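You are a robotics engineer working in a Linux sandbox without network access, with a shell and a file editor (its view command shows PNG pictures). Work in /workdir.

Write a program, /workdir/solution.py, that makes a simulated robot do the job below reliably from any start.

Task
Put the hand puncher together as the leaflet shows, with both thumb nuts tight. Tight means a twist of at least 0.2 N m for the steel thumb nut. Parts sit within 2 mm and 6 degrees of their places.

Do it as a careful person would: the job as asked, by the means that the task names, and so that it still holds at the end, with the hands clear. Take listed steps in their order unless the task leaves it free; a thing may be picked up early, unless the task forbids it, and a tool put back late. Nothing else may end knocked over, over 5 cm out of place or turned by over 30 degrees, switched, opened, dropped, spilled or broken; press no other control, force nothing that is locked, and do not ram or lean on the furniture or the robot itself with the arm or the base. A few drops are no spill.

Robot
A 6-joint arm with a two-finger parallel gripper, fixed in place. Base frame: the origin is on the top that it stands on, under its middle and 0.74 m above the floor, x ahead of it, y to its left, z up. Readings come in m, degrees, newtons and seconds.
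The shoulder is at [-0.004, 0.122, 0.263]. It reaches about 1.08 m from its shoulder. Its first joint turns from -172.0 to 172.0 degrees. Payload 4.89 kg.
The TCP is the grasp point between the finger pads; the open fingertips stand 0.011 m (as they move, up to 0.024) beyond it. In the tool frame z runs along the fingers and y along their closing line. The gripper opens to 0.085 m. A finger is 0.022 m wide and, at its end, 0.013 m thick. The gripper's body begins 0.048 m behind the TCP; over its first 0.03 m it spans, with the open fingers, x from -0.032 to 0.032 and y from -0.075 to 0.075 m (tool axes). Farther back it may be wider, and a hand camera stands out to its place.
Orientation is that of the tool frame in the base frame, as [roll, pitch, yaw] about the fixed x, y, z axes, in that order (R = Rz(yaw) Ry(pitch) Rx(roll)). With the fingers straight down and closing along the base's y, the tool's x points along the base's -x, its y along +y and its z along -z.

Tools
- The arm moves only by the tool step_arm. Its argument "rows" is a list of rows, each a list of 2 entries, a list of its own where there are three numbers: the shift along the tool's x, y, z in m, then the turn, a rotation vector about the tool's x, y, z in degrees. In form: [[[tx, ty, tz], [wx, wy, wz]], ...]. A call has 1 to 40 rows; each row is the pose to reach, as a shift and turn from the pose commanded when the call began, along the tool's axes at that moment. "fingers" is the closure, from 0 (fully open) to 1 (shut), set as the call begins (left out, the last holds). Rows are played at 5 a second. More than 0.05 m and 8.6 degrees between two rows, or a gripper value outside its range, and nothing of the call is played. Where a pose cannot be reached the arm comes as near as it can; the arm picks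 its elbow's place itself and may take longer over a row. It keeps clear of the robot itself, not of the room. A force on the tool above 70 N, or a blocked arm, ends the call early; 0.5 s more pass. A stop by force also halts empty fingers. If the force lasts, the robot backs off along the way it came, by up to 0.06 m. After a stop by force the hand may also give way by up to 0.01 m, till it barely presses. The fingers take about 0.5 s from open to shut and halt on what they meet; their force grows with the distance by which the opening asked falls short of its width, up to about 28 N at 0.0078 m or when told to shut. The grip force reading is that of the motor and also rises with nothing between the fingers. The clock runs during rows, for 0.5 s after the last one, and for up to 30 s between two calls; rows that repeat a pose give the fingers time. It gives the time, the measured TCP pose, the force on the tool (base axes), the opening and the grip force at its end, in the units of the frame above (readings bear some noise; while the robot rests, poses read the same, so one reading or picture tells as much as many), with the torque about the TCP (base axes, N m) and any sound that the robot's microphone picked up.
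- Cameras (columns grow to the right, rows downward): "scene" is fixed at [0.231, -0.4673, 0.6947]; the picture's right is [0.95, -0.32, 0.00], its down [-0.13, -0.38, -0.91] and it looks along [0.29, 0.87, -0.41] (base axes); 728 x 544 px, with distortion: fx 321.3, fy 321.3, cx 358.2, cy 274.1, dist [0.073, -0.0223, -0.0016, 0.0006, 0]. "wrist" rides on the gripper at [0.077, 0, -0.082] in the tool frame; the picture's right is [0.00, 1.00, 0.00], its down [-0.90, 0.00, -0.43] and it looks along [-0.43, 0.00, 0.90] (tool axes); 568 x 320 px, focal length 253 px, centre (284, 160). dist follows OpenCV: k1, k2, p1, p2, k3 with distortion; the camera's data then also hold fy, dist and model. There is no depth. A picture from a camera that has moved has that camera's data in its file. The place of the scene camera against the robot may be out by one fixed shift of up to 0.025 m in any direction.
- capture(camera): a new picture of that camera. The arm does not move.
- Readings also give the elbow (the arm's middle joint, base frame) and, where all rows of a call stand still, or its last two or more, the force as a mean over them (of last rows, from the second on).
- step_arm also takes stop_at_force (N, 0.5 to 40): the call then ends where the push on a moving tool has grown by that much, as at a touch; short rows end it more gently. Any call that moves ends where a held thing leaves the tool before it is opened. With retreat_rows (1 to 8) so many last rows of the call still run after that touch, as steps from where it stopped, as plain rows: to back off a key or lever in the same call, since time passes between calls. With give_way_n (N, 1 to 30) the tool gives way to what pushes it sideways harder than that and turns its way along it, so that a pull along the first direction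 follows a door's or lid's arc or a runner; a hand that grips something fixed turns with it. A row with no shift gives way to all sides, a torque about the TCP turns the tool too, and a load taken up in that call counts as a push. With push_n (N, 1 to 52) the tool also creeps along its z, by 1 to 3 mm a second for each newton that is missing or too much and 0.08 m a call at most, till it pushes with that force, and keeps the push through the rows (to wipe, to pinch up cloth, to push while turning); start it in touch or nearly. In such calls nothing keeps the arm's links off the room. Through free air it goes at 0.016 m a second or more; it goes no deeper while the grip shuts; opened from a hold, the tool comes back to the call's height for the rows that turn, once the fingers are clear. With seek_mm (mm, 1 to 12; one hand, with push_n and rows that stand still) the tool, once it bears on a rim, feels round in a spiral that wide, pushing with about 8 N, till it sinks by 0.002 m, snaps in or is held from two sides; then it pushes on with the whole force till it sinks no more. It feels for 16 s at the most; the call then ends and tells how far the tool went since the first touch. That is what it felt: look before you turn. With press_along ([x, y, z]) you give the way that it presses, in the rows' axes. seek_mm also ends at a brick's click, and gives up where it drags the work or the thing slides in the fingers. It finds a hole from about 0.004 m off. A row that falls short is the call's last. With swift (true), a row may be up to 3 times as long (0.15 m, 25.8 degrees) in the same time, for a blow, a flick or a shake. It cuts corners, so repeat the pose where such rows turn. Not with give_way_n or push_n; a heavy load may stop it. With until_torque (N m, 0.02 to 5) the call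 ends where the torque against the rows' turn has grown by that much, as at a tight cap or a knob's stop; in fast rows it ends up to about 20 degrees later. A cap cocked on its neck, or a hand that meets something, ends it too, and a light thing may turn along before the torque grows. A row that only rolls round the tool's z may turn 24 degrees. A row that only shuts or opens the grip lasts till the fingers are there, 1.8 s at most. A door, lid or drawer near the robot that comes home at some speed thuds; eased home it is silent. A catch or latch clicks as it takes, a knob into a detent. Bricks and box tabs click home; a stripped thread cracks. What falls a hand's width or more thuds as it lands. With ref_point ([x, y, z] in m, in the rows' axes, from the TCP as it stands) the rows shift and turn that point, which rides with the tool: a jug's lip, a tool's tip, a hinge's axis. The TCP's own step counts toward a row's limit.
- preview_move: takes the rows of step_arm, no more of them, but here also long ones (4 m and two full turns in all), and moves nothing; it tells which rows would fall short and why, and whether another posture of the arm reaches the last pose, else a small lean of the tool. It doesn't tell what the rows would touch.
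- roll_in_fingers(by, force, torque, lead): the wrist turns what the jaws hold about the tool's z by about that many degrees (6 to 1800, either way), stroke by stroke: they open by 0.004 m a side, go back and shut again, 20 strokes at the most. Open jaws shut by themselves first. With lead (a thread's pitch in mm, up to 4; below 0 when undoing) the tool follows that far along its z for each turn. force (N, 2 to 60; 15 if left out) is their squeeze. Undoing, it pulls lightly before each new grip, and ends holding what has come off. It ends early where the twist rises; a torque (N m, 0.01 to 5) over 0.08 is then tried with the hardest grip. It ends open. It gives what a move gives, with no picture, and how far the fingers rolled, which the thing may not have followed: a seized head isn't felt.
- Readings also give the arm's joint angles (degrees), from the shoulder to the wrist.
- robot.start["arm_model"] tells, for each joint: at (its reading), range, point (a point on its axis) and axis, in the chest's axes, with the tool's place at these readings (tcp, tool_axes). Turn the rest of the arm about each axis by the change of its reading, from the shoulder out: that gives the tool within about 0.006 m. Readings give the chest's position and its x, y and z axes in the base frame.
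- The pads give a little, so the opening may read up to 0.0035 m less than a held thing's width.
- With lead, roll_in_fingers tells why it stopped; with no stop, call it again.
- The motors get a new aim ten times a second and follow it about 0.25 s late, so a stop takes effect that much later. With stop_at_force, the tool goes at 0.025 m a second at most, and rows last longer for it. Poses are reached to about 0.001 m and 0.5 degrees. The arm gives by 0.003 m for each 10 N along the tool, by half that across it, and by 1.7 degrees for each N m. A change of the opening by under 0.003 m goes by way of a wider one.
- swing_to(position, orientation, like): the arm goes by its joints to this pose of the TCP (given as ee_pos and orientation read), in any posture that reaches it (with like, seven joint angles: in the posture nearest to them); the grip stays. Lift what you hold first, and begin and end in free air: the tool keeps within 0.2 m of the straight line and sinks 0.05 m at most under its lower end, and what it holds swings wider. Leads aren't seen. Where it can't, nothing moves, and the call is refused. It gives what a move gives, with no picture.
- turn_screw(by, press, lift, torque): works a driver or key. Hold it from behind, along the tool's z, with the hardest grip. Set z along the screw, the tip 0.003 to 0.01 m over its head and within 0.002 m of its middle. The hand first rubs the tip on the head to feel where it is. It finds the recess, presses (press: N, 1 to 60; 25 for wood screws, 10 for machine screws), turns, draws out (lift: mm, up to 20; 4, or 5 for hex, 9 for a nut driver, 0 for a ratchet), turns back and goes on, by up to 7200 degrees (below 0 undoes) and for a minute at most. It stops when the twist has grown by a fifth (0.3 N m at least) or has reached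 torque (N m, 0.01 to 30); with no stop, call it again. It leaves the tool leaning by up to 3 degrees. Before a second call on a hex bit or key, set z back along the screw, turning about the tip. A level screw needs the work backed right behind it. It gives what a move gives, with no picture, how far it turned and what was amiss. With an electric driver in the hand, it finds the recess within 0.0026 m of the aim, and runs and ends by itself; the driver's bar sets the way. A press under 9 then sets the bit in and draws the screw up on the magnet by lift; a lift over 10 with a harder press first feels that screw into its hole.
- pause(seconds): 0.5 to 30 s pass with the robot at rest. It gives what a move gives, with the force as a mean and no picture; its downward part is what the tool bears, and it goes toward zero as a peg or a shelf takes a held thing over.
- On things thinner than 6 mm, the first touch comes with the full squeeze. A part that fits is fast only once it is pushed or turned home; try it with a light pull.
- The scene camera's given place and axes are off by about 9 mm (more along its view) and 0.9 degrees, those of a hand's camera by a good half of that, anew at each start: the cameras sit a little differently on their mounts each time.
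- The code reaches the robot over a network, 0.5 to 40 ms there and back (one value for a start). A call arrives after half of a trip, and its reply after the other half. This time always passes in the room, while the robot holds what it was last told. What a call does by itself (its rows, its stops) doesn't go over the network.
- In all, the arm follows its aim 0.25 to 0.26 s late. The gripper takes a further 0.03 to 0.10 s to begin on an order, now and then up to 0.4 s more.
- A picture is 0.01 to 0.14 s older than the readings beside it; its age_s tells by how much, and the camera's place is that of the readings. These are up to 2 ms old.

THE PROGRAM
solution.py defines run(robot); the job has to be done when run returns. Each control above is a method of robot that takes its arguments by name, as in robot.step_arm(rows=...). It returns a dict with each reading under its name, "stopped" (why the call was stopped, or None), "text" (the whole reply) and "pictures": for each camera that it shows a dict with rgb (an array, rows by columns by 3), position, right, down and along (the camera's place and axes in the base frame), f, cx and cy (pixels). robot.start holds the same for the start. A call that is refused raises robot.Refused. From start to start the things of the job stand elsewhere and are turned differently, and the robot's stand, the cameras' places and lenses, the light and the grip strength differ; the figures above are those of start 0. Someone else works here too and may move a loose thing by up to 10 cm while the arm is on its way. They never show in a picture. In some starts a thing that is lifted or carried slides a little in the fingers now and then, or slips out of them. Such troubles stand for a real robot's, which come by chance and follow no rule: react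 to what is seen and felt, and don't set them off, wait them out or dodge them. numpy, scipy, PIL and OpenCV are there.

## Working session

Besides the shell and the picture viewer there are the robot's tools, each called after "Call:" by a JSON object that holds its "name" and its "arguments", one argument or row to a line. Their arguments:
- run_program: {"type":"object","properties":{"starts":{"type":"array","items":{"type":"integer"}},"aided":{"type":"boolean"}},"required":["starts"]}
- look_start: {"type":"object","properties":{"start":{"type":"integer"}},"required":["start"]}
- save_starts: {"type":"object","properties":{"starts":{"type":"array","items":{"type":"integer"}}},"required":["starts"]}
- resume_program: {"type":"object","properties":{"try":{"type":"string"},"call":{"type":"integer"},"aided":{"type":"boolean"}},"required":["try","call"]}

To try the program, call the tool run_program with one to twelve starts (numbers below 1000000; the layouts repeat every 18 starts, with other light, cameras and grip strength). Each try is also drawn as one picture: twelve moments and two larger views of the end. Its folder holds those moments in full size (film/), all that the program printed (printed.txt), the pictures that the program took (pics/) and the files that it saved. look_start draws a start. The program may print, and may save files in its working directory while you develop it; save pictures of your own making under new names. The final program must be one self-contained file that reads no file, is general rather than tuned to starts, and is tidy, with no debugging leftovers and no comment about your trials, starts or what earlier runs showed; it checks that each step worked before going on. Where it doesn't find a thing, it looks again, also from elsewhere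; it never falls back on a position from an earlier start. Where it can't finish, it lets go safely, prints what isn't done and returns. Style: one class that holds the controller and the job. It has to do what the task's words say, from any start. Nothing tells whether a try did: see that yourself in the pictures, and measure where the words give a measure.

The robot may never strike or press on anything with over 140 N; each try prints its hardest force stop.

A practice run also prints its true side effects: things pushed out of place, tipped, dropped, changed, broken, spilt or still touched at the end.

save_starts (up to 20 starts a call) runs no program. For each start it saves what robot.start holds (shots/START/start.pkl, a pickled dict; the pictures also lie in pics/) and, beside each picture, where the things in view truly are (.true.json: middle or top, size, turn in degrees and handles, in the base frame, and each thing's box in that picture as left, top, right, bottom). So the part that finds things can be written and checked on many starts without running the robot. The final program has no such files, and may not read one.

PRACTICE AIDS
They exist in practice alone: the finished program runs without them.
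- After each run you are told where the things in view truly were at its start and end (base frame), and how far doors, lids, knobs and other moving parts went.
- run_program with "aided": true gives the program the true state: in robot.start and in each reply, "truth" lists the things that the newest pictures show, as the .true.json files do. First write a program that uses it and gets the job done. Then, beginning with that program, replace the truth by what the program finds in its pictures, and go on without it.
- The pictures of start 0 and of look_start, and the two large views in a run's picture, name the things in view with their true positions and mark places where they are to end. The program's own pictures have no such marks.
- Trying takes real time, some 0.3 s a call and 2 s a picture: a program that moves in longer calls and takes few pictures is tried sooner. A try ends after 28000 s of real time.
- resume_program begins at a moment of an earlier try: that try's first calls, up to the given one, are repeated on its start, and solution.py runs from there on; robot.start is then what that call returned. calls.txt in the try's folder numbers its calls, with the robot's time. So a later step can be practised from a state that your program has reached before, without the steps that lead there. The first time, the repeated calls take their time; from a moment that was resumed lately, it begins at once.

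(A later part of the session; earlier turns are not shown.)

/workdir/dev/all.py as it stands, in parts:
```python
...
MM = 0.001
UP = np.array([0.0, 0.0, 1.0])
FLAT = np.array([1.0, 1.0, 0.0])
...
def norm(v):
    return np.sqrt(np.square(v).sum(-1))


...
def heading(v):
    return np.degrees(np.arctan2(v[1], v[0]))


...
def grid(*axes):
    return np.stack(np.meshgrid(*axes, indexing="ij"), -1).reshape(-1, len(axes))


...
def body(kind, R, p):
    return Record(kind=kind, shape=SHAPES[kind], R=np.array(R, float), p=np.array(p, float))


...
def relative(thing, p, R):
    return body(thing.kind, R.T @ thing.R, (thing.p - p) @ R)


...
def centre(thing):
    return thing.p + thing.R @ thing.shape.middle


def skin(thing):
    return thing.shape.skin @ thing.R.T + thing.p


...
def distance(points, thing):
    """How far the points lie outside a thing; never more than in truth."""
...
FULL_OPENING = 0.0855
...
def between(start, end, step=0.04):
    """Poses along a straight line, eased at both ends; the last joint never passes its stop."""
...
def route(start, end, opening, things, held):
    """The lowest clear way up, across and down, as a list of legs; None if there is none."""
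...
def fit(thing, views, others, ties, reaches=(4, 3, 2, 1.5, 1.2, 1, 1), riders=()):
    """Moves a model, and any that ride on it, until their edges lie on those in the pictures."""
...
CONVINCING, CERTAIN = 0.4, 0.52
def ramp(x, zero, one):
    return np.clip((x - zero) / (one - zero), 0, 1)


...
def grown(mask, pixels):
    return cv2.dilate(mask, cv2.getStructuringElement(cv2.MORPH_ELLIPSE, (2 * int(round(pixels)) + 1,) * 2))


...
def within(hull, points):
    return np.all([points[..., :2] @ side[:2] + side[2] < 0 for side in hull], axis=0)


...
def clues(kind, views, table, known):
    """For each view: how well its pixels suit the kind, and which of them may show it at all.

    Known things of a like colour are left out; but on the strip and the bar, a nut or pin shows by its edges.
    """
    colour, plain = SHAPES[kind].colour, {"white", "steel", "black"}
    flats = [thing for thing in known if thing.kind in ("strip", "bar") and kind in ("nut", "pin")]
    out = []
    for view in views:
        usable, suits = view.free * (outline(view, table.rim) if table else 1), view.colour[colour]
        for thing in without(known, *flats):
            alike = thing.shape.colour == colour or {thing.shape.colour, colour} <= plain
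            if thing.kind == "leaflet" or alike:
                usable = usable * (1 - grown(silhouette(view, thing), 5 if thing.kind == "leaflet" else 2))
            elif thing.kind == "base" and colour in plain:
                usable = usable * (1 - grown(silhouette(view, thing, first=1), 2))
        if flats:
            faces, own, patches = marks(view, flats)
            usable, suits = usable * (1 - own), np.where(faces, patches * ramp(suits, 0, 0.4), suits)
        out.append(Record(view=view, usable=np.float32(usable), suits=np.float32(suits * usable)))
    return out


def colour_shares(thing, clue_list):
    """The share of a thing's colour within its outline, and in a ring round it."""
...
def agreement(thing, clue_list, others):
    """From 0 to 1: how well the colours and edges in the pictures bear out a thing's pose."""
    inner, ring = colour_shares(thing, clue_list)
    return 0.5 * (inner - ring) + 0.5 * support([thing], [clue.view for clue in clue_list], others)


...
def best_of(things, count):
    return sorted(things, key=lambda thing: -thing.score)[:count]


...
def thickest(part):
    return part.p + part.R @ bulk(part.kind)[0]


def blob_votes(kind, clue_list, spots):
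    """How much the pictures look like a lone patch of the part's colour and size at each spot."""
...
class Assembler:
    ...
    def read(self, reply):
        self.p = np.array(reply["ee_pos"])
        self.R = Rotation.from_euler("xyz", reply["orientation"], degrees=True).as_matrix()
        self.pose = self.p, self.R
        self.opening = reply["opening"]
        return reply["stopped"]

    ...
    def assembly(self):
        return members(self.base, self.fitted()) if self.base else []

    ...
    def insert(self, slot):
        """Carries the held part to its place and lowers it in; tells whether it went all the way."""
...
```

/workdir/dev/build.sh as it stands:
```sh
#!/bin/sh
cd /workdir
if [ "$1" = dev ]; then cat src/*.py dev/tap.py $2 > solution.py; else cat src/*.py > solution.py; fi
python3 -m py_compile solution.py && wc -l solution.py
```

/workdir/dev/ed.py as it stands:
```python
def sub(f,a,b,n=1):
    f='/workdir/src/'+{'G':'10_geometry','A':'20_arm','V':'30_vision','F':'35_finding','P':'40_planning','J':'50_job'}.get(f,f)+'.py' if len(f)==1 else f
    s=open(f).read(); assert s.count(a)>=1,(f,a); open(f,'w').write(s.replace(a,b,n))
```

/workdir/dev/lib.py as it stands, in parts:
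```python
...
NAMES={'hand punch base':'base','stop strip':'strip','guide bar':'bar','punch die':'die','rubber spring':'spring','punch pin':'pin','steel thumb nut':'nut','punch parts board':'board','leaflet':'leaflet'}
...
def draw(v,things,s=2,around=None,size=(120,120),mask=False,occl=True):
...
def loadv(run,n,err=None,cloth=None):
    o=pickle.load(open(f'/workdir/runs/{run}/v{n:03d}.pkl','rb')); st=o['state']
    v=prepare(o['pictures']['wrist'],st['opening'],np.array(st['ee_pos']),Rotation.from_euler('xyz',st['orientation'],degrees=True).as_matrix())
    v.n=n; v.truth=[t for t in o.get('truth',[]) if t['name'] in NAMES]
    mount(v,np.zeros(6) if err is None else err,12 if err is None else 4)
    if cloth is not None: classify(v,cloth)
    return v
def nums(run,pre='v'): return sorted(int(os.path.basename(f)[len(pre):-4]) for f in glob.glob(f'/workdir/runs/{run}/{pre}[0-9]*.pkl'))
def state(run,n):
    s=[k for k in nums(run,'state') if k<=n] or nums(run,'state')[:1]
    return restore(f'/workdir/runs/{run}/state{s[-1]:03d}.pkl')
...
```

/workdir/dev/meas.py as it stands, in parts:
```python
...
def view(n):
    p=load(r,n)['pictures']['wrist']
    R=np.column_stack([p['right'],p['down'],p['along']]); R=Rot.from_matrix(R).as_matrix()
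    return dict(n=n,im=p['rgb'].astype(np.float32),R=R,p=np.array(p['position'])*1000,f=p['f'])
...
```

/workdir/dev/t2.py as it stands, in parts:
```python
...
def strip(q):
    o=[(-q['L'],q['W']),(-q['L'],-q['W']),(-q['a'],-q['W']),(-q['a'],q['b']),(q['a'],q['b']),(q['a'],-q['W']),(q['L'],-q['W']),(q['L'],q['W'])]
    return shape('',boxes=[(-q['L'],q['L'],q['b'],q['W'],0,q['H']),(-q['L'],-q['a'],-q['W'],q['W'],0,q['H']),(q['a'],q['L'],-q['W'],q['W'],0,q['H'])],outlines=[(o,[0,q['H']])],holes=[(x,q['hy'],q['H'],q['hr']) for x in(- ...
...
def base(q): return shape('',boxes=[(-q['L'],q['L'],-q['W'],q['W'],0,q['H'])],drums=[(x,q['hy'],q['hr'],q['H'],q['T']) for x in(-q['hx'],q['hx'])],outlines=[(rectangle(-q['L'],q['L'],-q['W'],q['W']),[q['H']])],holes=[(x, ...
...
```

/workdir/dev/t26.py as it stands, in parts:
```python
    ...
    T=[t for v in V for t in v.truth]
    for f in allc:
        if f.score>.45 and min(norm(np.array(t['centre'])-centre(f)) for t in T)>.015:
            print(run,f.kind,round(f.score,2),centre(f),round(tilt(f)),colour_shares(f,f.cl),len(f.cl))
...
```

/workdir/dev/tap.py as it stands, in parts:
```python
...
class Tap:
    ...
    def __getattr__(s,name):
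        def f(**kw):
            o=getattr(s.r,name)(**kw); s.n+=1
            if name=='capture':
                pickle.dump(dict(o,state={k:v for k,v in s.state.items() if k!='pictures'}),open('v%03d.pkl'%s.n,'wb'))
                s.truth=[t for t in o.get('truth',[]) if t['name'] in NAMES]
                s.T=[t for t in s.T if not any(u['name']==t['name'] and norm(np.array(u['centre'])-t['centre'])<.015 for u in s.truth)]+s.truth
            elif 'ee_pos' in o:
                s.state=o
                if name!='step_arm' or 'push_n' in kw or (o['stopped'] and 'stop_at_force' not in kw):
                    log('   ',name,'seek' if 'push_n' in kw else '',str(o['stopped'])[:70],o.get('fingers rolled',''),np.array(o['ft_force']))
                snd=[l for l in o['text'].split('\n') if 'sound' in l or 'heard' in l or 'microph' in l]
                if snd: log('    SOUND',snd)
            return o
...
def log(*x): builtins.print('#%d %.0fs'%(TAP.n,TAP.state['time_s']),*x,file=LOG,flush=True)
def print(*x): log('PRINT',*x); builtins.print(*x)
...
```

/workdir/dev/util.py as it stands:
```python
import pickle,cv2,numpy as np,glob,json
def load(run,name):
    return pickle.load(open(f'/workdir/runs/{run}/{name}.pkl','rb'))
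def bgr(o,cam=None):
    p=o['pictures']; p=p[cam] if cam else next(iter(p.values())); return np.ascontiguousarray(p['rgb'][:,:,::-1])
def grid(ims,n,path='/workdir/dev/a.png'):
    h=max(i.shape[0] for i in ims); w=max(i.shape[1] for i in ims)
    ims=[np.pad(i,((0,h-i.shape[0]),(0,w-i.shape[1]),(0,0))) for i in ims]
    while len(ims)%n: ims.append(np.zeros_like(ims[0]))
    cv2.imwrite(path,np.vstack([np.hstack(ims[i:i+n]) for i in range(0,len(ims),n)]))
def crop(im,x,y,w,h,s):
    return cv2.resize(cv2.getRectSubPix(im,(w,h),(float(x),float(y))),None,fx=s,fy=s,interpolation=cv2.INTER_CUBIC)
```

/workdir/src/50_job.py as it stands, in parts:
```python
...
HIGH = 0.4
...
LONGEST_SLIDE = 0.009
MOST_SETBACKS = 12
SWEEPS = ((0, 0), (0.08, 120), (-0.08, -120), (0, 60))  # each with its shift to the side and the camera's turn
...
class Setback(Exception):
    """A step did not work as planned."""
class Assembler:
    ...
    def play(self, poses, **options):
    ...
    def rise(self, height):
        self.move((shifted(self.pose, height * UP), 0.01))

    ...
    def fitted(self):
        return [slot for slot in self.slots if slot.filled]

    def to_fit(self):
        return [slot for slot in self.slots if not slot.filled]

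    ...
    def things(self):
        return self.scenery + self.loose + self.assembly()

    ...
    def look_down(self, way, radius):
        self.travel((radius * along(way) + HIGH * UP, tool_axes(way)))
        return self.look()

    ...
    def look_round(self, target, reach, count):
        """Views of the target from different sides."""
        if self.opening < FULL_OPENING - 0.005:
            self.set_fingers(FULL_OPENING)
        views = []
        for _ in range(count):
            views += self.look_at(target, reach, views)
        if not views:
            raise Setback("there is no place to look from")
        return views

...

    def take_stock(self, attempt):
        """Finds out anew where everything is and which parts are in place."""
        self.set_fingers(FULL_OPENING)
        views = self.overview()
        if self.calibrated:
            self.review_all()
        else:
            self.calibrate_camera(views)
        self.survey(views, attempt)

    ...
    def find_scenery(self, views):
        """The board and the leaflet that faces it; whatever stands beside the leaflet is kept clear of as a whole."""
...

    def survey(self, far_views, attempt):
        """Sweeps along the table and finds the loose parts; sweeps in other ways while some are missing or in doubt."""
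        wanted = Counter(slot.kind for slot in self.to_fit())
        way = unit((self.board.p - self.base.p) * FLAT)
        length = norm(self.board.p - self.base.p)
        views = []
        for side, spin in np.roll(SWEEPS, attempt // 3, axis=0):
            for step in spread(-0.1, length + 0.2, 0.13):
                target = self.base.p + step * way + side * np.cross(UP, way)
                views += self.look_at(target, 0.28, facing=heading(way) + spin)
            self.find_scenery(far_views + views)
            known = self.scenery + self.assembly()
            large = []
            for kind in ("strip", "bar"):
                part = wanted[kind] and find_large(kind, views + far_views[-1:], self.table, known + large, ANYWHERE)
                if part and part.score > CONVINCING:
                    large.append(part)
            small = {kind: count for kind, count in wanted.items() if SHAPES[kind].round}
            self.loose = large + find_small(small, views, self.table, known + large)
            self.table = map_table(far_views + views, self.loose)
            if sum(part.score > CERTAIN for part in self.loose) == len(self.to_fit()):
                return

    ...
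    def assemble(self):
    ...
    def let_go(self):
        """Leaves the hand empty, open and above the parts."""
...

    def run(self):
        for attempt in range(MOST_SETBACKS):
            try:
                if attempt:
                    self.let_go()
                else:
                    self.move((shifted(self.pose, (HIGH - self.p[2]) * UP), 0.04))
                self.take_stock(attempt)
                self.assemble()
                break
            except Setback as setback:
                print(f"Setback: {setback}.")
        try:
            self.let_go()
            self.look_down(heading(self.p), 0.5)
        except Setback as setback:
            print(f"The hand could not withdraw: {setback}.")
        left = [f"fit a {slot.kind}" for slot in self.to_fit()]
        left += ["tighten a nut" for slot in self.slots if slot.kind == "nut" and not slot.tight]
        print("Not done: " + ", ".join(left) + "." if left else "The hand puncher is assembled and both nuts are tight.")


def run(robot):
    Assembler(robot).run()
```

View /workdir/dev/a.png

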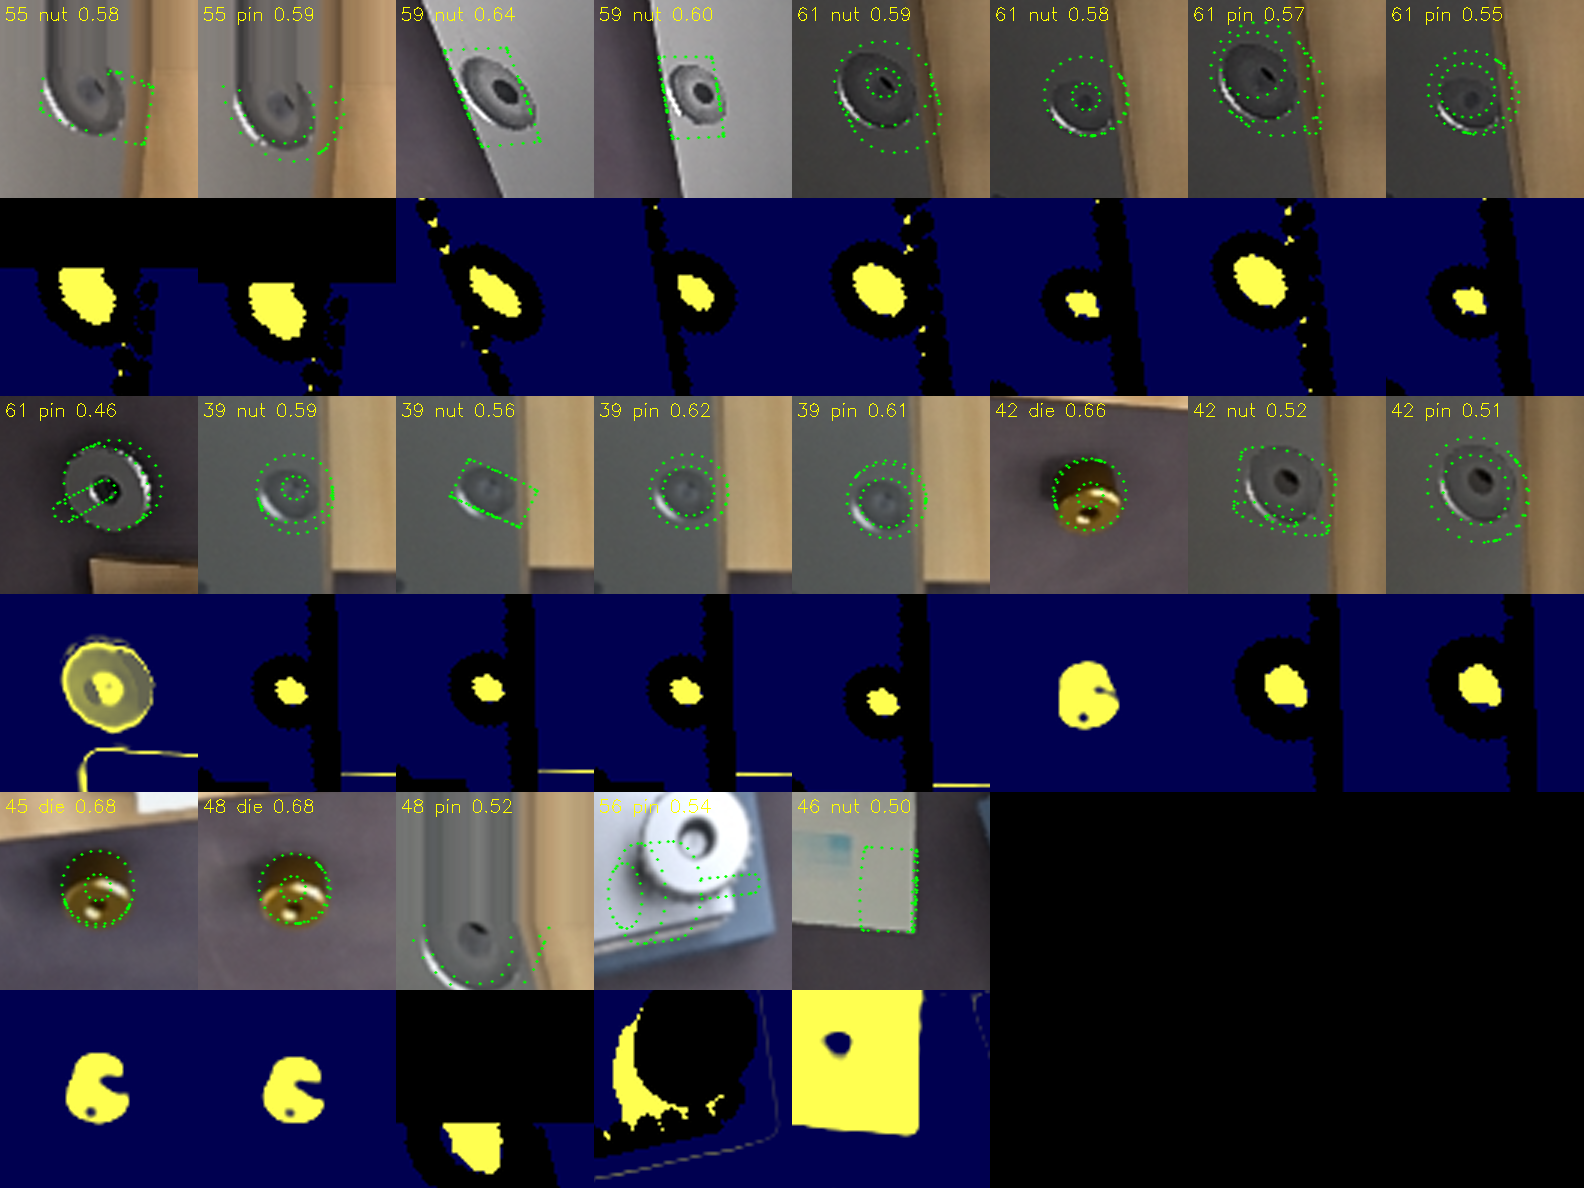

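```bash
cd /workdir && python3 - <<'E'
import sys; sys.path.insert(0,'dev')
from ed import sub
sub('F','''    strange = faces * (1 - own) * (view.tensor[..., 0] + view.tensor[..., 2] > 0.05 ** 2)
    faces = grown(faces, 2)
    return faces, own * faces, 1 - grown(1 - grown(strange, 0.007 * scale), 0.007 * scale)
''','''    own = bridged(own, 0.007 * scale)
    strange = faces * (1 - own) * (view.tensor[..., 0] + view.tensor[..., 2] > 0.05 ** 2)
    faces = grown(faces, 2)
    return faces, own * faces, bridged(strange, 0.007 * scale)
''')
sub('F','''def map_table(''','''def bridged(mask, pixels):
    return 1 - grown(1 - grown(mask, pixels), pixels)


def map_table(''')
sub('F','''        thing = fit(body(kind, R, spot - R @ middle), views, known, ties, (3, 2, 1.5, 1, 1))
        thing.score, thing.terms = agreement(thing, clue_list, known) - price, (ties, price)
''','''        thing = fit(body(kind, R, spot - R @ middle), views, known, ties, (3, 2, 1.5, 1, 1))
        sunk = any(distance(thickest(thing), other) < 0.003 for other in known)
        thing.score, thing.terms = agreement(thing, clue_list, known) - price - 0.3 * sunk, (ties, price)
''')
E
cat > dev/t27.py <<'E'
from lib import *
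import lib
run='013_start54'; N=nums(run); ims=[]
for prev,n in ((221,235),(260,274)):
    a=state(run,n); V=[loadv(run,k,a.mount_error,a.cloth) for k in N if prev<k<=n]
    known=a.scenery+a.assembly(); table=map_table(V+[loadv(run,k,a.mount_error,a.cloth) for k in N[:3]])
    C=clues('nut',V,table,known); c=np.array([.571,.086,.008])
    spots=grid(np.arange(.2,1.2,.005),np.arange(-.3,.3,.005),[0.0]); spots=spots[within(table.hull,spots)]
    spots = (spots + np.arange(8, 70, 7)[:, None, None] * MM * UP).reshape(-1, 3)
    votes=blob_votes('nut',C,spots)
    print('true',votes[norm(spots-c).argmin()])
    for i in range(9):
        pk=spots[votes.argmax()]; print(pk,votes.max()); votes[norm((spots - pk) * FLAT) < 0.02] = 0
    for cl in C[:4]:
        v=Record(**vars(cl.view)); v.rgb=np.dstack([cl.suits*255,cl.suits*255,cl.usable*80]).astype(np.uint8)
        ims.append(np.vstack([draw(cl.view,[],3,c,(66,66)),draw(v,[],3,c,(66,66))]))
tile(ims,8)
E
cd dev; python3 t27.py
```

```text
true 0.2579369
[ 0.695 -0.005  0.008] 0.4174279
[0.68  0.01  0.036] 0.33776322
[0.955 0.215 0.043] 0.31827015
[ 0.41  -0.01   0.008] 0.28991905
[0.575 0.09  0.008] 0.28700095
[0.83  0.205 0.029] 0.283778
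[0.555 0.09  0.064] 0.2777017
[ 0.33  -0.015  0.008] 0.257783
[0.315 0.    0.043] 0.2570247
true 0.20389578
[ 0.695 -0.005  0.008] 0.40640828
[0.68  0.01  0.029] 0.37502915
[0.83  0.205 0.029] 0.33117402
[0.955 0.215 0.043] 0.31189466
[ 0.41  -0.015  0.008] 0.2848492
[0.575 0.09  0.015] 0.26105198
[0.32  0.015 0.043] 0.25356534
[0.27 0.02 0.05] 0.25183055
[ 0.27  -0.015  0.008] 0.25039253
```

View /workdir/dev/a.png

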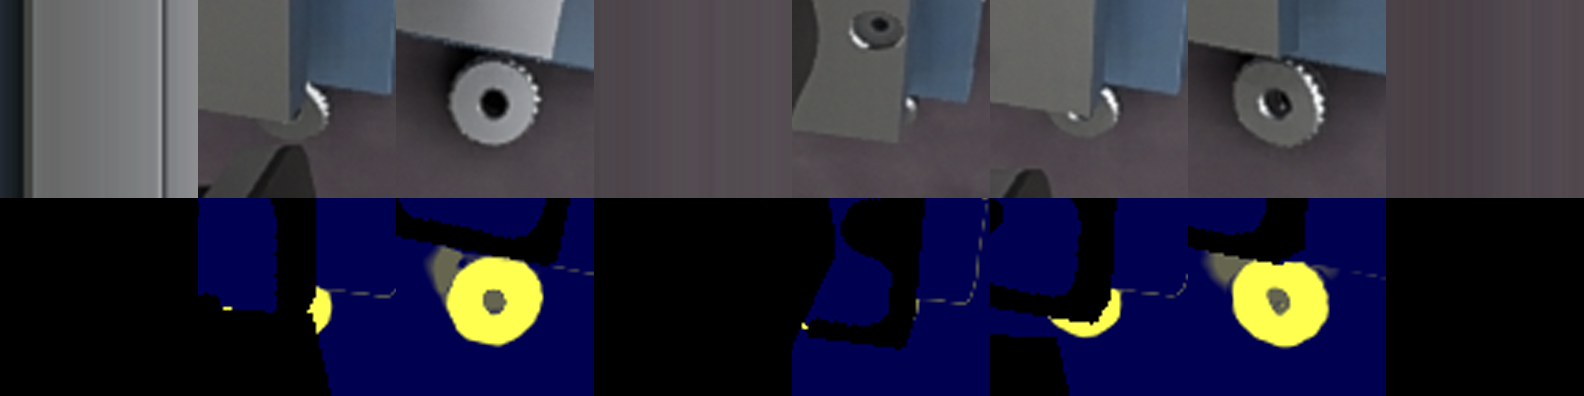

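```bash
cd /workdir && python3 - <<'E'
import sys; sys.path.insert(0,'dev')
from ed import sub
sub('F','for _ in range(count + 3):','for _ in range(count + 7):')
sub('J','thickest(part), 0.015)','thickest(part), 0.024)')
E
cd dev && (python3 t25.py $(cd ../runs; ls -d 013_* ) > o1.txt 2>&1 & python3 t25.py $(cd ../runs; ls -d 012_*) > o2.txt 2>&1; wait); sed 's/np.float64//g' o1.txt o2.txt
```

```text
start54 44 14 found 8/8 min 0.57 [] false [('nut', (0.36)), ('nut', (0.45)), ('nut', (0.41)), ('nut', (0.35)), ('nut', (0.34)), ('pin', (0.43)), ('pin', (0.44))] 41s
start54 235 7 found 6/6 min 0.60 [('nut', (0.74), 24)] false [('nut', (0.43)), ('nut', (0.74)), ('nut', (0.44)), ('nut', (0.44)), ('spring', (0.35)), ('pin', (0.43)), ('pin', (0.51)), ('pin', (0.44)), ('pin', (0.45))] 21s
start54 274 7 found 6/6 min 0.55 [('pin', (0.55), 1)] false [('pin', (0.39))] 27s
start55 30 7 found 8/8 min 0.65 [] false [('die', (0.35)), ('die', (0.33)), ('die', (0.33)), ('nut', (0.34)), ('nut', (0.56)), ('spring', (0.34)), ('spring', (0.7)), ('pin', (0.44)), ('pin', (0.46)), ('pin', (0.45)), ('pin', (0.51))] 29s
start55 381 7 found 1/1 min 0.58 [] false [('pin', (0.39)), ('pin', (0.56)), ('pin', (0.41)), ('pin', (0.48))] 9s
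start56 31 7 found 8/8 min 0.67 [] false [('die', (0.55)), ('nut', (0.37)), ('pin', (0.38)), ('pin', (0.42)), ('pin', (0.4))] 31s
start56 314 7 found 4/4 min 0.67 [] false [('pin', (0.43)), ('pin', (0.43))] 11s
start56 457 7 found 0/0 min 1.00 [] false [] 0s
start59 28 6 found 8/8 min 0.69 [] false [('die', (0.46)), ('nut', (0.42)), ('pin', (0.42)), ('pin', (0.41))] 25s
start61 30 7 found 8/8 min 0.66 [] false [('die', (0.41)), ('pin', (0.46)), ('pin', (0.38)), ('pin', (0.38))] 22s
start63 31 7 found 8/8 min 0.68 [('die', (0.74), 13)] false [('die', (0.7)), ('pin', (0.42)), ('pin', (0.48))] 24s
start63 118 7 found 7/7 min 0.67 [] false [('pin', (0.34)), ('pin', (0.34)), ('pin', (0.39))] 22s
start36 44 14 found 8/8 min 0.53 [('pin', (0.53), 1)] false [('nut', (0.36)), ('nut', (0.45)), ('nut', (0.33)), ('nut', (0.34)), ('pin', (0.42)), ('pin', (0.47))] 36s
start37 30 7 found 8/8 min 0.63 [] false [('nut', (0.34)), ('spring', (0.35)), ('spring', (0.83)), ('pin', (0.36)), ('pin', (0.46)), ('pin', (0.4))] 26s
start39 30 7 found 8/8 min 0.62 [] false [('nut', (0.44)), ('nut', (0.58)), ('nut', (0.42)), ('nut', (0.44)), ('nut', (0.37)), ('pin', (0.46)), ('pin', (0.4))] 16s
start40 28 6 found 8/8 min 0.64 [] false [('die', (0.47)), ('nut', (0.44)), ('nut', (0.46)), ('nut', (0.51)), ('pin', (0.38)), ('pin', (0.41)), ('pin', (0.45))] 25s
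start42 30 7 found 8/8 min 0.70 [('die', (0.72), 9)] false [('die', (0.66)), ('die', (0.47)), ('nut', (0.34)), ('nut', (0.38)), ('nut', (0.58)), ('nut', (0.39)), ('nut', (0.37)), ('nut', (0.48)), ('pin', (0.47)), ('pin', (0.43)), ('pin', (0.38))] 18s
start44 28 6 found 8/8 min 0.67 [] false [('die', (0.41)), ('die', (0.41)), ('die', (0.69)), ('nut', (0.61)), ('nut', (0.6)), ('nut', (0.45)), ('pin', (0.46)), ('pin', (0.45))] 32s
start45 31 7 found 8/8 min 0.64 [('die', (0.76), 9)] false [('die', (0.68)), ('pin', (0.37)), ('pin', (0.35)), ('pin', (0.38)), ('pin', (0.44)), ('pin', (0.35))] 25s
start46 30 7 found 8/8 min 0.59 [] false [('die', (0.54)), ('die', (0.54)), ('nut', (0.5)), ('nut', (0.41)), ('nut', (0.39)), ('nut', (0.54)), ('nut', (0.55)), ('pin', (0.48)), ('pin', (0.38))] 20s
start47 30 7 found 8/8 min 0.66 [('nut', (0.72), 4), ('nut', (0.66), 14)] false [('nut', (0.42)), ('nut', (0.35)), ('nut', (0.39)), ('pin', (0.42)), ('pin', (0.35))] 24s
start48 29 6 found 8/8 min 0.66 [('die', (0.77), 6)] false [('die', (0.68)), ('nut', (0.4)), ('nut', (0.35)), ('pin', (0.37)), ('pin', (0.4)), ('pin', (0.45))] 24s
start49 30 7 found 8/8 min 0.69 [] false [('nut', (0.37)), ('nut', (0.56)), ('nut', (0.48)), ('nut', (0.48)), ('nut', (0.48)), ('pin', (0.47)), ('pin', (0.44)), ('pin', (0.43))] 18s
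start50 29 6 found 8/8 min 0.70 [('nut', (0.7), 3)] false [('die', (0.48)), ('die', (0.46)), ('die', (0.35)), ('nut', (0.52)), ('nut', (0.45)), ('pin', (0.37)), ('pin', (0.4))] 30s
```

```bash
cd /workdir && python3 - <<'E'
import sys; sys.path.insert(0,'dev')
from ed import sub
sub('F','''        sunk = any(distance(thickest(thing), other) < 0.003 for other in known)
        thing.score, thing.terms = agreement(thing, clue_list, known) - price - 0.3 * sunk, (ties, price)
        return thing
''','''        thing.score = agreement(thing, clue_list, known) - price - 0.2 * (not at_rest(thing, known))
        thing.terms, thing.views = (ties, price), views
        return thing
''')
sub('F','''def find_round(''','''def at_rest(part, things):
    """Whether a round part neither floats nor is sunk in something."""
    points = skin(part)
    gap = min([points[:, 2].min()] + [distance(points, thing).min() for thing in things])
    return gap < 0.005 and all(distance(thickest(part), thing) > 0.003 for thing in things)


def find_round(''')
sub('F','''        taken = any(distance(thickest(thing), other) < 0.006 for other in found)
        if thing.score > CONVINCING and not taken and sum(other.kind == thing.kind for other in found) < wanted[thing.kind]:
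            found.append(thing)
''','''        if thing.score > CONVINCING and sum(other.kind == thing.kind for other in found) < wanted[thing.kind]:
            unexplained = colour_shares(thing, clues(thing.kind, thing.views, table, known + found))[0]
            if unexplained > 0.3:
                found.append(thing)
''')
E
sed -i 's/false=\[(f.kind,round(f.score,2)) for f in allc if err(f)>15 and f.score>.33 .*/wanted2=Counter({k:9 for k in wanted}); F2=[]\n            for f in best_of(allc,99):\n                if f.score>.4 and colour_shares(f,clues(f.kind,f.views,table,known+F2))[0]>.3: F2.append(f)\n            false=[(f.kind,round(f.score,2),round(err(f))) for f in F2 if not any(f is g for g in F)]/' dev/t25.py
cd dev && (python3 t25.py $(cd ../runs; ls -d 013_* ) > o1.txt 2>&1 & python3 t25.py $(cd ../runs; ls -d 012_*) > o2.txt 2>&1; wait); sed 's/np.float64//g' o1.txt o2.txt
```

```text
start54 44 14 found 8/8 min 0.57 [] false [('nut', (0.45), 255), ('nut', (0.41), 384)] 42s
start54 235 7 found 6/6 min 0.60 [('nut', (0.74), 24)] false [('pin', (0.51), 302), ('nut', (0.44), 262), ('nut', (0.43), 191)] 23s
start54 274 7 found 6/6 min 0.55 [('pin', (0.55), 1)] false [] 27s
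start55 30 7 found 8/8 min 0.65 [] false [('nut', (0.56), 184), ('pin', (0.44), 318)] 32s
start55 381 7 found 1/1 min 0.58 [] false [('pin', (0.56), 23), ('pin', (0.48), 18)] 10s
start56 31 7 found 8/8 min 0.67 [] false [] 34s
start56 314 7 found 4/4 min 0.67 [] false [('pin', (0.43), 232), ('pin', (0.43), 325)] 12s
start56 457 7 found 0/0 min 1.00 [] false [] 0s
start59 28 6 found 8/8 min 0.69 [] false [('nut', (0.42), 461)] 25s
start61 30 7 found 8/8 min 0.66 [] false [] 21s
start63 31 7 found 8/8 min 0.68 [('die', (0.75), 10), ('die', (0.74), 14)] false [] 26s
start63 118 7 found 7/7 min 0.67 [] false [] 22s
start36 44 14 found 8/8 min 0.53 [('pin', (0.53), 1)] false [('nut', (0.45), 254)] 36s
start37 30 7 found 8/8 min 0.63 [] false [('pin', (0.4), 339)] 26s
start39 30 7 found 8/8 min 0.62 [] false [('nut', (0.44), 378), ('nut', (0.44), 323)] 16s
start40 28 6 found 8/8 min 0.64 [] false [('nut', (0.51), 328), ('nut', (0.46), 268)] 26s
start42 30 7 found 8/8 min 0.70 [('die', (0.72), 9)] false [('nut', (0.58), 354), ('nut', (0.48), 281), ('die', (0.47), 99)] 19s
start44 28 6 found 8/8 min 0.67 [] false [('nut', (0.45), 207)] 33s
start45 31 7 found 8/8 min 0.64 [('die', (0.76), 9)] false [('pin', (0.44), 262)] 24s
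start46 30 7 found 8/8 min 0.59 [] false [('nut', (0.5), 220), ('nut', (0.41), 286), ('die', (0.4), 54)] 21s
start47 30 7 found 8/8 min 0.63 [('nut', (0.72), 4)] false [('nut', (0.42), 679)] 24s
start48 29 6 found 8/8 min 0.66 [('die', (0.77), 6)] false [] 24s
start49 30 7 found 8/8 min 0.69 [] false [('nut', (0.48), 355), ('nut', (0.48), 361), ('nut', (0.48), 291)] 18s
start50 29 6 found 8/8 min 0.70 [('nut', (0.7), 3)] false [('nut', (0.52), 514), ('die', (0.46), 282), ('nut', (0.45), 514)] 30s
```

```bash
cd /workdir/dev && python3 - <<'E'
s=open('t26.py').read()
s=s.replace("    for f in allc:\n","    F2=[]\n    for f in best_of(allc,99):\n        if f.score>.4 and colour_shares(f,clues(f.kind,f.views,table,known+F2))[0]>.3: F2.append(f)\n    for f in F2:\n")
s=s.replace("min(norm(np.array(t['centre'])-centre(f)) for t in T)>.015","min(norm(np.array(t['centre'])-centre(f)) for t in T if NAMES[t['name']]==f.kind)>.009")
open('t26.py','w').write(s)
E
python3 t26.py 013_start54:235 013_start55:30 013_start55:381 013_start63:31 012_start40:28 012_start42:30 012_start49:30 012_start50:29
```

```text
013_start54 nut 0.74 [0.566 0.086 0.031] 7 [0.856 0.137] 1
013_start54 pin 0.51 [0.559 0.082 0.028] 25 [0.469 0.111] 1
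013_start55 nut 0.56 [ 0.58  -0.268  0.006] 78 [0.775 0.203] 1
013_start55 pin 0.56 [0.508 0.058 0.069] 180 [0.878 0.234] 1
013_start55 pin 0.48 [0.54  0.062 0.066] 36 [0.815 0.228] 2
013_start63 die 0.75 [ 0.931 -0.559  0.017] 40 [0.826 0.032] 3
013_start63 die 0.74 [ 0.885 -0.633 -0.001] 7 [0.698 0.002] 3
012_start40 nut 0.51 [ 0.298 -0.158  0.013] 91 [0.514 0.061] 1
012_start40 nut 0.46 [ 0.355 -0.11   0.013] 71 [0.924 0.528] 1
012_start42 nut 0.58 [ 0.349 -0.158  0.013] 87 [0.546 0.061] 2
012_start42 nut 0.48 [ 0.407 -0.112  0.013] 78 [0.959 0.595] 2
012_start42 die 0.47 [1.028 0.045 0.033] 51 [0.357 0.085] 2
012_start49 nut 0.48 [ 0.339 -0.112  0.013] 70 [0.964 0.531] 2
012_start49 nut 0.48 [ 0.332 -0.112  0.013] 70 [0.965 0.528] 2
012_start49 nut 0.48 [ 0.406 -0.111  0.013] 69 [0.963 0.572] 3
012_start50 nut 0.52 [ 0.334 -0.012  0.013] 76 [0.871 0.243] 1
012_start50 die 0.46 [0.998 0.198 0.031] 54 [0.389 0.132] 4
```

View /workdir/dev/a.png

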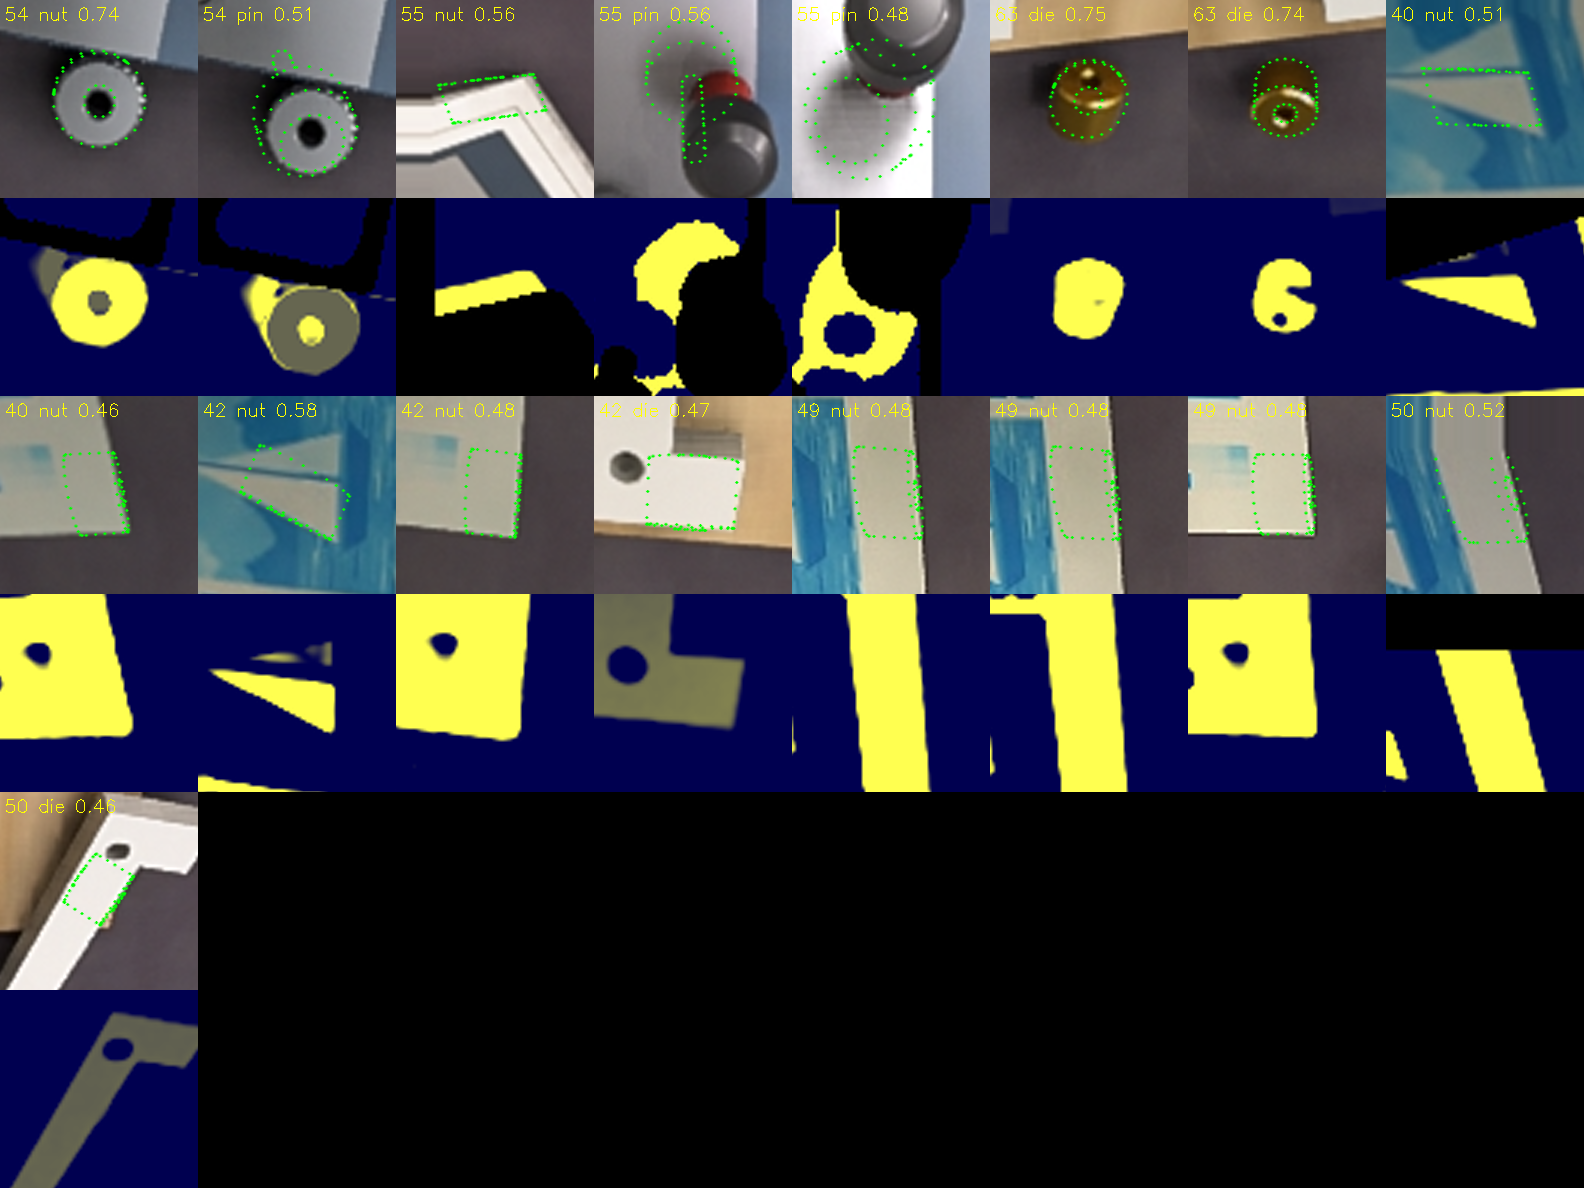

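```bash
cd /workdir && python3 - <<'E'
import sys; sys.path.insert(0,'dev')
from ed import sub
sub('F','> 0.05 ** 2)','> 0.075 ** 2)')
sub('F','patches * ramp(suits, 0, 0.4)','patches * ramp(suits, 0.4, 0.8)')
sub('J','MOST_SETBACKS = 12','MOST_STALLS = 7')
sub('J','''    def take_stock(self, attempt):''','''    def take_stock(self, sweeps):''')
sub('J','self.survey(views, attempt)','self.survey(views, sweeps)')
sub('J','''        views = []
        for way in (heading(self.base.p) if self.base else -15, 20, -50, 60, -90):''','''        if not self.scenery:
            self.rise(HIGH - self.p[2])
        views = []
        for way in (heading(self.base.p) if self.base else -15, 20, -50, 60, -90):''')
sub('J','''    def survey(self, far_views, attempt):
        """Sweeps along the table and finds the loose parts; sweeps in other ways while some are missing or in doubt."""''',
'''    def survey(self, far_views, sweeps):
        """Finds the loose parts by so many sweeps along the table, and by more while some are missing or in doubt."""''')
sub('J','''        for side, spin in np.roll(SWEEPS, attempt // 3, axis=0):''','''        for count, (side, spin) in enumerate(SWEEPS, 1):''')
sub('J','''            self.find_scenery(far_views + views)
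            known =''','''            if count < min(sweeps, len(SWEEPS)):
                continue
            self.find_scenery(far_views + views)
            known =''')
s=open('src/50_job.py').read()
a=s.index('    def run(self):'); b=s.index('def run(robot)')
s=s[:a]+'''    def undone(self):
        return ([f"fit a {slot.kind}" for slot in self.to_fit()]
                + ["tighten a nut" for slot in self.slots if slot.kind == "nut" and not slot.tight])

    def run(self):
        """Does the job; after a setback it takes stock and goes on, until too many in a row bring no progress."""
        stalls, fewest = 0, len(self.undone())
        while stalls < MOST_STALLS:
            try:
                self.let_go()
                self.take_stock(sweeps=1 + stalls)
                self.assemble()
                break
            except Setback as setback:
                print(f"Setback: {setback}.")
                left = len(self.undone())
                stalls, fewest = 1 if left < fewest else stalls + 1, min(left, fewest)
        try:
            self.let_go()
            self.look_down(heading(self.p), 0.5)
        except Setback as setback:
            print(f"The hand could not withdraw: {setback}.")
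        left = self.undone()
        print(f"Not done: {', '.join(left)}." if left else "The hand puncher is assembled and both nuts are tight.")


'''+s[b:]
open('src/50_job.py','w').write(s)
s=open('dev/tap.py').read()
s=s.replace("""snd=[l for l in o['text'].split('\\n') if 'sound' in l or 'heard' in l or 'microph' in l]""","""snd=[l[:90] for l in o['text'].split('\\n') if l.strip() and not l.startswith(('time_s','ee_pos','orient','ft_force','wrist_t','opening','grip_f','joint','elbow','chest','stopped','fingers rolled','mean','ft_','truth','the twist'))]""")
s=s.replace("def run(robot):","""_feel=Assembler.feel
def feel(self,target,force,step):
    r=_feel(self,target,force,step)
    if force==6 and r>.0025: log('    blocked %.1f'%(r*1000),TAP.state['stopped'] and TAP.state['stopped'][:60],np.array(TAP.state['ft_force']))
    return r
Assembler.feel=feel
def run(robot):""")
open('dev/tap.py','w').write(s)
E
cat > dev/drop.py <<'E'

_travel=Assembler.travel; DROPPED=set(); RNG=[]
def travel(self,pose):
    if not RNG: RNG.append(np.random.default_rng(int(abs(self.robot.start['pictures']['wrist']['rgb'].astype(int).sum()))))
    key=self.held and (self.held.kind,len(self.fitted()))
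    if key and key not in DROPPED:
        DROPPED.add(key)
        legs=route(self.pose,pose,self.opening,self.things(),self.held)
        if legs and RNG[0].random()<.75:
            poses,start=[],self.pose
            for end,step in legs: poses+=between(start,end,step); start=end
            k=max(3,int((len(poses)-3)*RNG[0].uniform(.25,1)**.7))
            self.play(poses[:k]); kind,self.held=self.held.kind,None
            log('DROP',kind,self.p,'from base',relative(body('die',np.eye(3),self.p),self.base.p,self.base.R).p*1000)
            self.play(poses[k:k+3],fingers=float(max(0,1-(self.opening+.008)/FULL_OPENING)))
            raise Setback('lab drop')
    _travel(self,pose)
Assembler.travel=travel
E
dev/build.sh dev dev/drop.py; cd dev; python3 t25.py 013_start55 013_start56 | sed 's/np.float64//g'
```

```text
1712 solution.py
start55 30 7 found 8/8 min 0.65 [] false [('nut', (0.56), 184)] 27s
start55 381 7 found 1/1 min 0.58 [] false [] 2s
start56 31 7 found 8/8 min 0.67 [] false [] 31s
start56 314 7 found 4/4 min 0.67 [] false [] 11s
start56 457 7 found 0/0 min 1.00 [] false [] 0s
```

Call:
{"name": "run_program", "arguments": {
  "starts": [57,58,64],
  "aided": true
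}}

```text
start 57: the program ran to its end; ended at 2624 s after 1096 calls; force stops 0; side effects: none; picture: runs/016_start57/film.png
truly, at the start (base frame, m): hand punch base middle [0.445, 0.005, 0.027], turned -162.0 degrees; stop strip middle [0.93, 0.017, 0.016], turned 180.0 degrees; guide bar middle [0.965, -0.087, 0.016], turned 175.0 degrees; punch die middle [0.928, 0.065, 0.018], turned -64.0 degrees; rubber spring middle [0.739, 0.126, 0.01], turned -54.0 degrees; punch pin middle [0.906, 0.127, 0.024], turned 117.0 degrees; punch die middle [1.113, 0.048, 0.009], turned -151.0 degrees; rubber spring middle [0.64, 0.124, 0.01], turned -109.0 degrees; punch pin middle [0.636, -0.094, 0.024], turned -41.0 degrees; steel thumb nut middle [0.642, -0.006, 0.008], turned 168.0 degrees; steel thumb nut middle [0.762, -0.144, 0.008], turned -23.0 degrees; plate cleaner cap middle [0.55, -0.47, 0.231], turned -165.0 degrees; plate cleaner flip lid middle [0.558, -0.499, 0.254], turned to 125.0 degrees (shut 0.0, open 140.0); plate cleaner bottle middle [0.55, -0.47, 0.119], turned -165.0 degrees; leaflet middle [0.875, -0.344, 0.133], turned 171.0 degrees; large printing plate middle [0.276, -0.356, 0.0], turned -180.0 degrees
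truly, at the end (base frame, m): hand punch base middle [0.443, 0.006, 0.027], turned -162.0 degrees; guide bar middle [0.444, 0.003, 0.038], turned -162.0 degrees; punch die middle [0.471, 0.031, 0.02], turned -87.0 degrees; rubber spring middle [0.739, 0.126, 0.01], turned -54.0 degrees; punch pin middle [0.906, 0.127, 0.024], turned 117.0 degrees; punch die middle [0.406, 0.01, 0.02], turned -135.0 degrees; rubber spring middle [0.64, 0.124, 0.01], turned -109.0 degrees; punch pin middle [0.636, -0.094, 0.024], turned -41.0 degrees; steel thumb nut middle [0.524, 0.009, 0.053], turned 48.0 degrees; steel thumb nut middle [0.376, -0.038, 0.052], turned -40.0 degrees
truly, parts that move: plate cleaner flip lid turns from 0 (shut) to 140 (open) degrees: 125 at the start, 125 to 125 on the way, 125 at the end
Setback: lab drop.
Setback: lab drop.
Setback: lab drop.
Setback: the base is not where it was.
Setback: lab drop.
Setback: a nut is not on its stud.
Setback: no loose nut was found.
Setback: a nut did not come tight.
Setback: the nut is no longer in the fingers.
Setback: the nut does not sit in its place.
Setback: a nut is not on its stud.
Setback: no loose nut was found.
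Not done: fit a nut, fit a spring, fit a spring, fit a pin, fit a pin, tighten a nut, tighten a nut.

start 58: the program ran to its end; ended at 1826 s after 900 calls; force stops 0; side effects: hp nut1 on the floor; picture: runs/016_start58/film.png
truly, at the start (base frame, m): hand punch base middle [0.493, 0.013, 0.027], turned -94.0 degrees; stop strip middle [0.88, 0.004, 0.016], turned 178.0 degrees; guide bar middle [0.985, -0.077, 0.016], turned 178.0 degrees; punch die middle [0.765, -0.207, 0.009], turned 43.0 degrees; rubber spring middle [0.797, -0.053, 0.019], turned 84.0 degrees; punch pin middle [0.792, 0.061, 0.033], turned 130.0 degrees; punch die middle [0.676, 0.121, 0.009], turned 46.0 degrees; rubber spring middle [1.027, 0.075, 0.01], turned -103.0 degrees; punch pin middle [0.65, -0.052, 0.024], turned 14.0 degrees; steel thumb nut middle [0.797, -0.149, 0.008], turned 170.0 degrees; steel thumb nut middle [0.623, -0.117, 0.008], turned -34.0 degrees; plate cleaner cap middle [0.5, -0.47, 0.231], turned -165.0 degrees; plate cleaner flip lid middle [0.508, -0.499, 0.254], turned to 125.0 degrees (shut 0.0, open 140.0); plate cleaner bottle middle [0.5, -0.47, 0.119], turned -165.0 degrees; large printing plate middle [0.226, -0.356, 0.0], turned -180.0 degrees
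truly, at the end (base frame, m): hand punch base middle [0.493, 0.013, 0.027], turned -94.0 degrees; stop strip middle [0.505, 0.012, 0.025], turned -94.0 degrees; guide bar middle [0.496, 0.012, 0.038], turned -94.0 degrees; rubber spring middle [0.797, -0.056, 0.019], turned 83.0 degrees; punch pin middle [0.792, 0.061, 0.033], turned 130.0 degrees; rubber spring middle [1.027, 0.075, 0.01], turned -103.0 degrees; punch pin middle [0.65, -0.052, 0.024], turned 14.0 degrees; steel thumb nut middle [0.799, -0.152, 0.008], turned 168.0 degrees; plate cleaner cap middle [0.5, -0.47, 0.231], turned -165.0 degrees; plate cleaner flip lid middle [0.508, -0.499, 0.254], turned to 125.0 degrees (shut 0.0, open 140.0); plate cleaner bottle middle [0.5, -0.47, 0.119], turned -165.0 degrees
truly, parts that move: plate cleaner flip lid turns from 0 (shut) to 140 (open) degrees: 125 at the start, 125 to 125 on the way, 125 at the end
Setback: lab drop.
Setback: the fingers did not close on the die.
Setback: lab drop.
Setback: lab drop.
Setback: the fingers did not close on the bar.
Setback: lab drop.
Setback: the fingers did not close on the nut.
Setback: the nut is not where it was.
Setback: the nut is not where it was.
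Setback: the nut is not where it was.
Setback: the nut is not where it was.
Setback: the nut is not where it was.
Not done: fit a nut, fit a nut, fit a spring, fit a spring, fit a pin, fit a pin, tighten a nut, tighten a nut.

start 64: the program ran to its end; ended at 1985 s after 817 calls; force stops 0; side effects: none; picture: runs/016_start64/film.png
truly, at the start (base frame, m): hand punch base middle [0.317, -0.317, 0.027], turned 157.0 degrees; stop strip middle [0.674, -0.615, 0.016], turned 136.0 degrees; guide bar middle [0.589, -0.719, 0.013], turned -55.0 degrees; punch die middle [0.66, -0.538, 0.018], turned -36.0 degrees; rubber spring middle [0.741, -0.608, 0.019], turned -41.0 degrees; punch pin middle [0.47, -0.651, 0.024], turned -24.0 degrees; punch die middle [0.646, -0.474, 0.018], turned -159.0 degrees; rubber spring middle [0.691, -0.696, 0.019], turned 102.0 degrees; punch pin middle [0.726, -0.544, 0.033], turned -178.0 degrees; steel thumb nut middle [0.763, -0.764, 0.008], turned -103.0 degrees; steel thumb nut middle [0.413, -0.442, 0.008], turned -99.0 degrees
truly, at the end (base frame, m): hand punch base middle [0.316, -0.314, 0.027], turned 157.0 degrees; stop strip middle [0.311, -0.325, 0.024], turned 157.0 degrees; guide bar middle [0.315, -0.317, 0.038], turned 157.0 degrees; rubber spring middle [0.353, -0.313, 0.052], turned -79.0 degrees; punch pin middle [0.353, -0.314, 0.056], turned -28.0 degrees; rubber spring middle [0.291, -0.287, 0.052], turned -1.0 degrees; punch pin middle [0.291, -0.287, 0.056], turned 160.0 degrees; steel thumb nut middle [0.236, -0.304, 0.052], turned 49.0 degrees; steel thumb nut middle [0.38, -0.365, 0.052], turned 167.0 degrees
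Setback: the die is not between the fingers.
Setback: lab drop.
Setback: lab drop.
Setback: lab drop.
Setback: lab drop.
Setback: lab drop.
Setback: lab drop.
The hand puncher is assembled and both nuts are tight.
```

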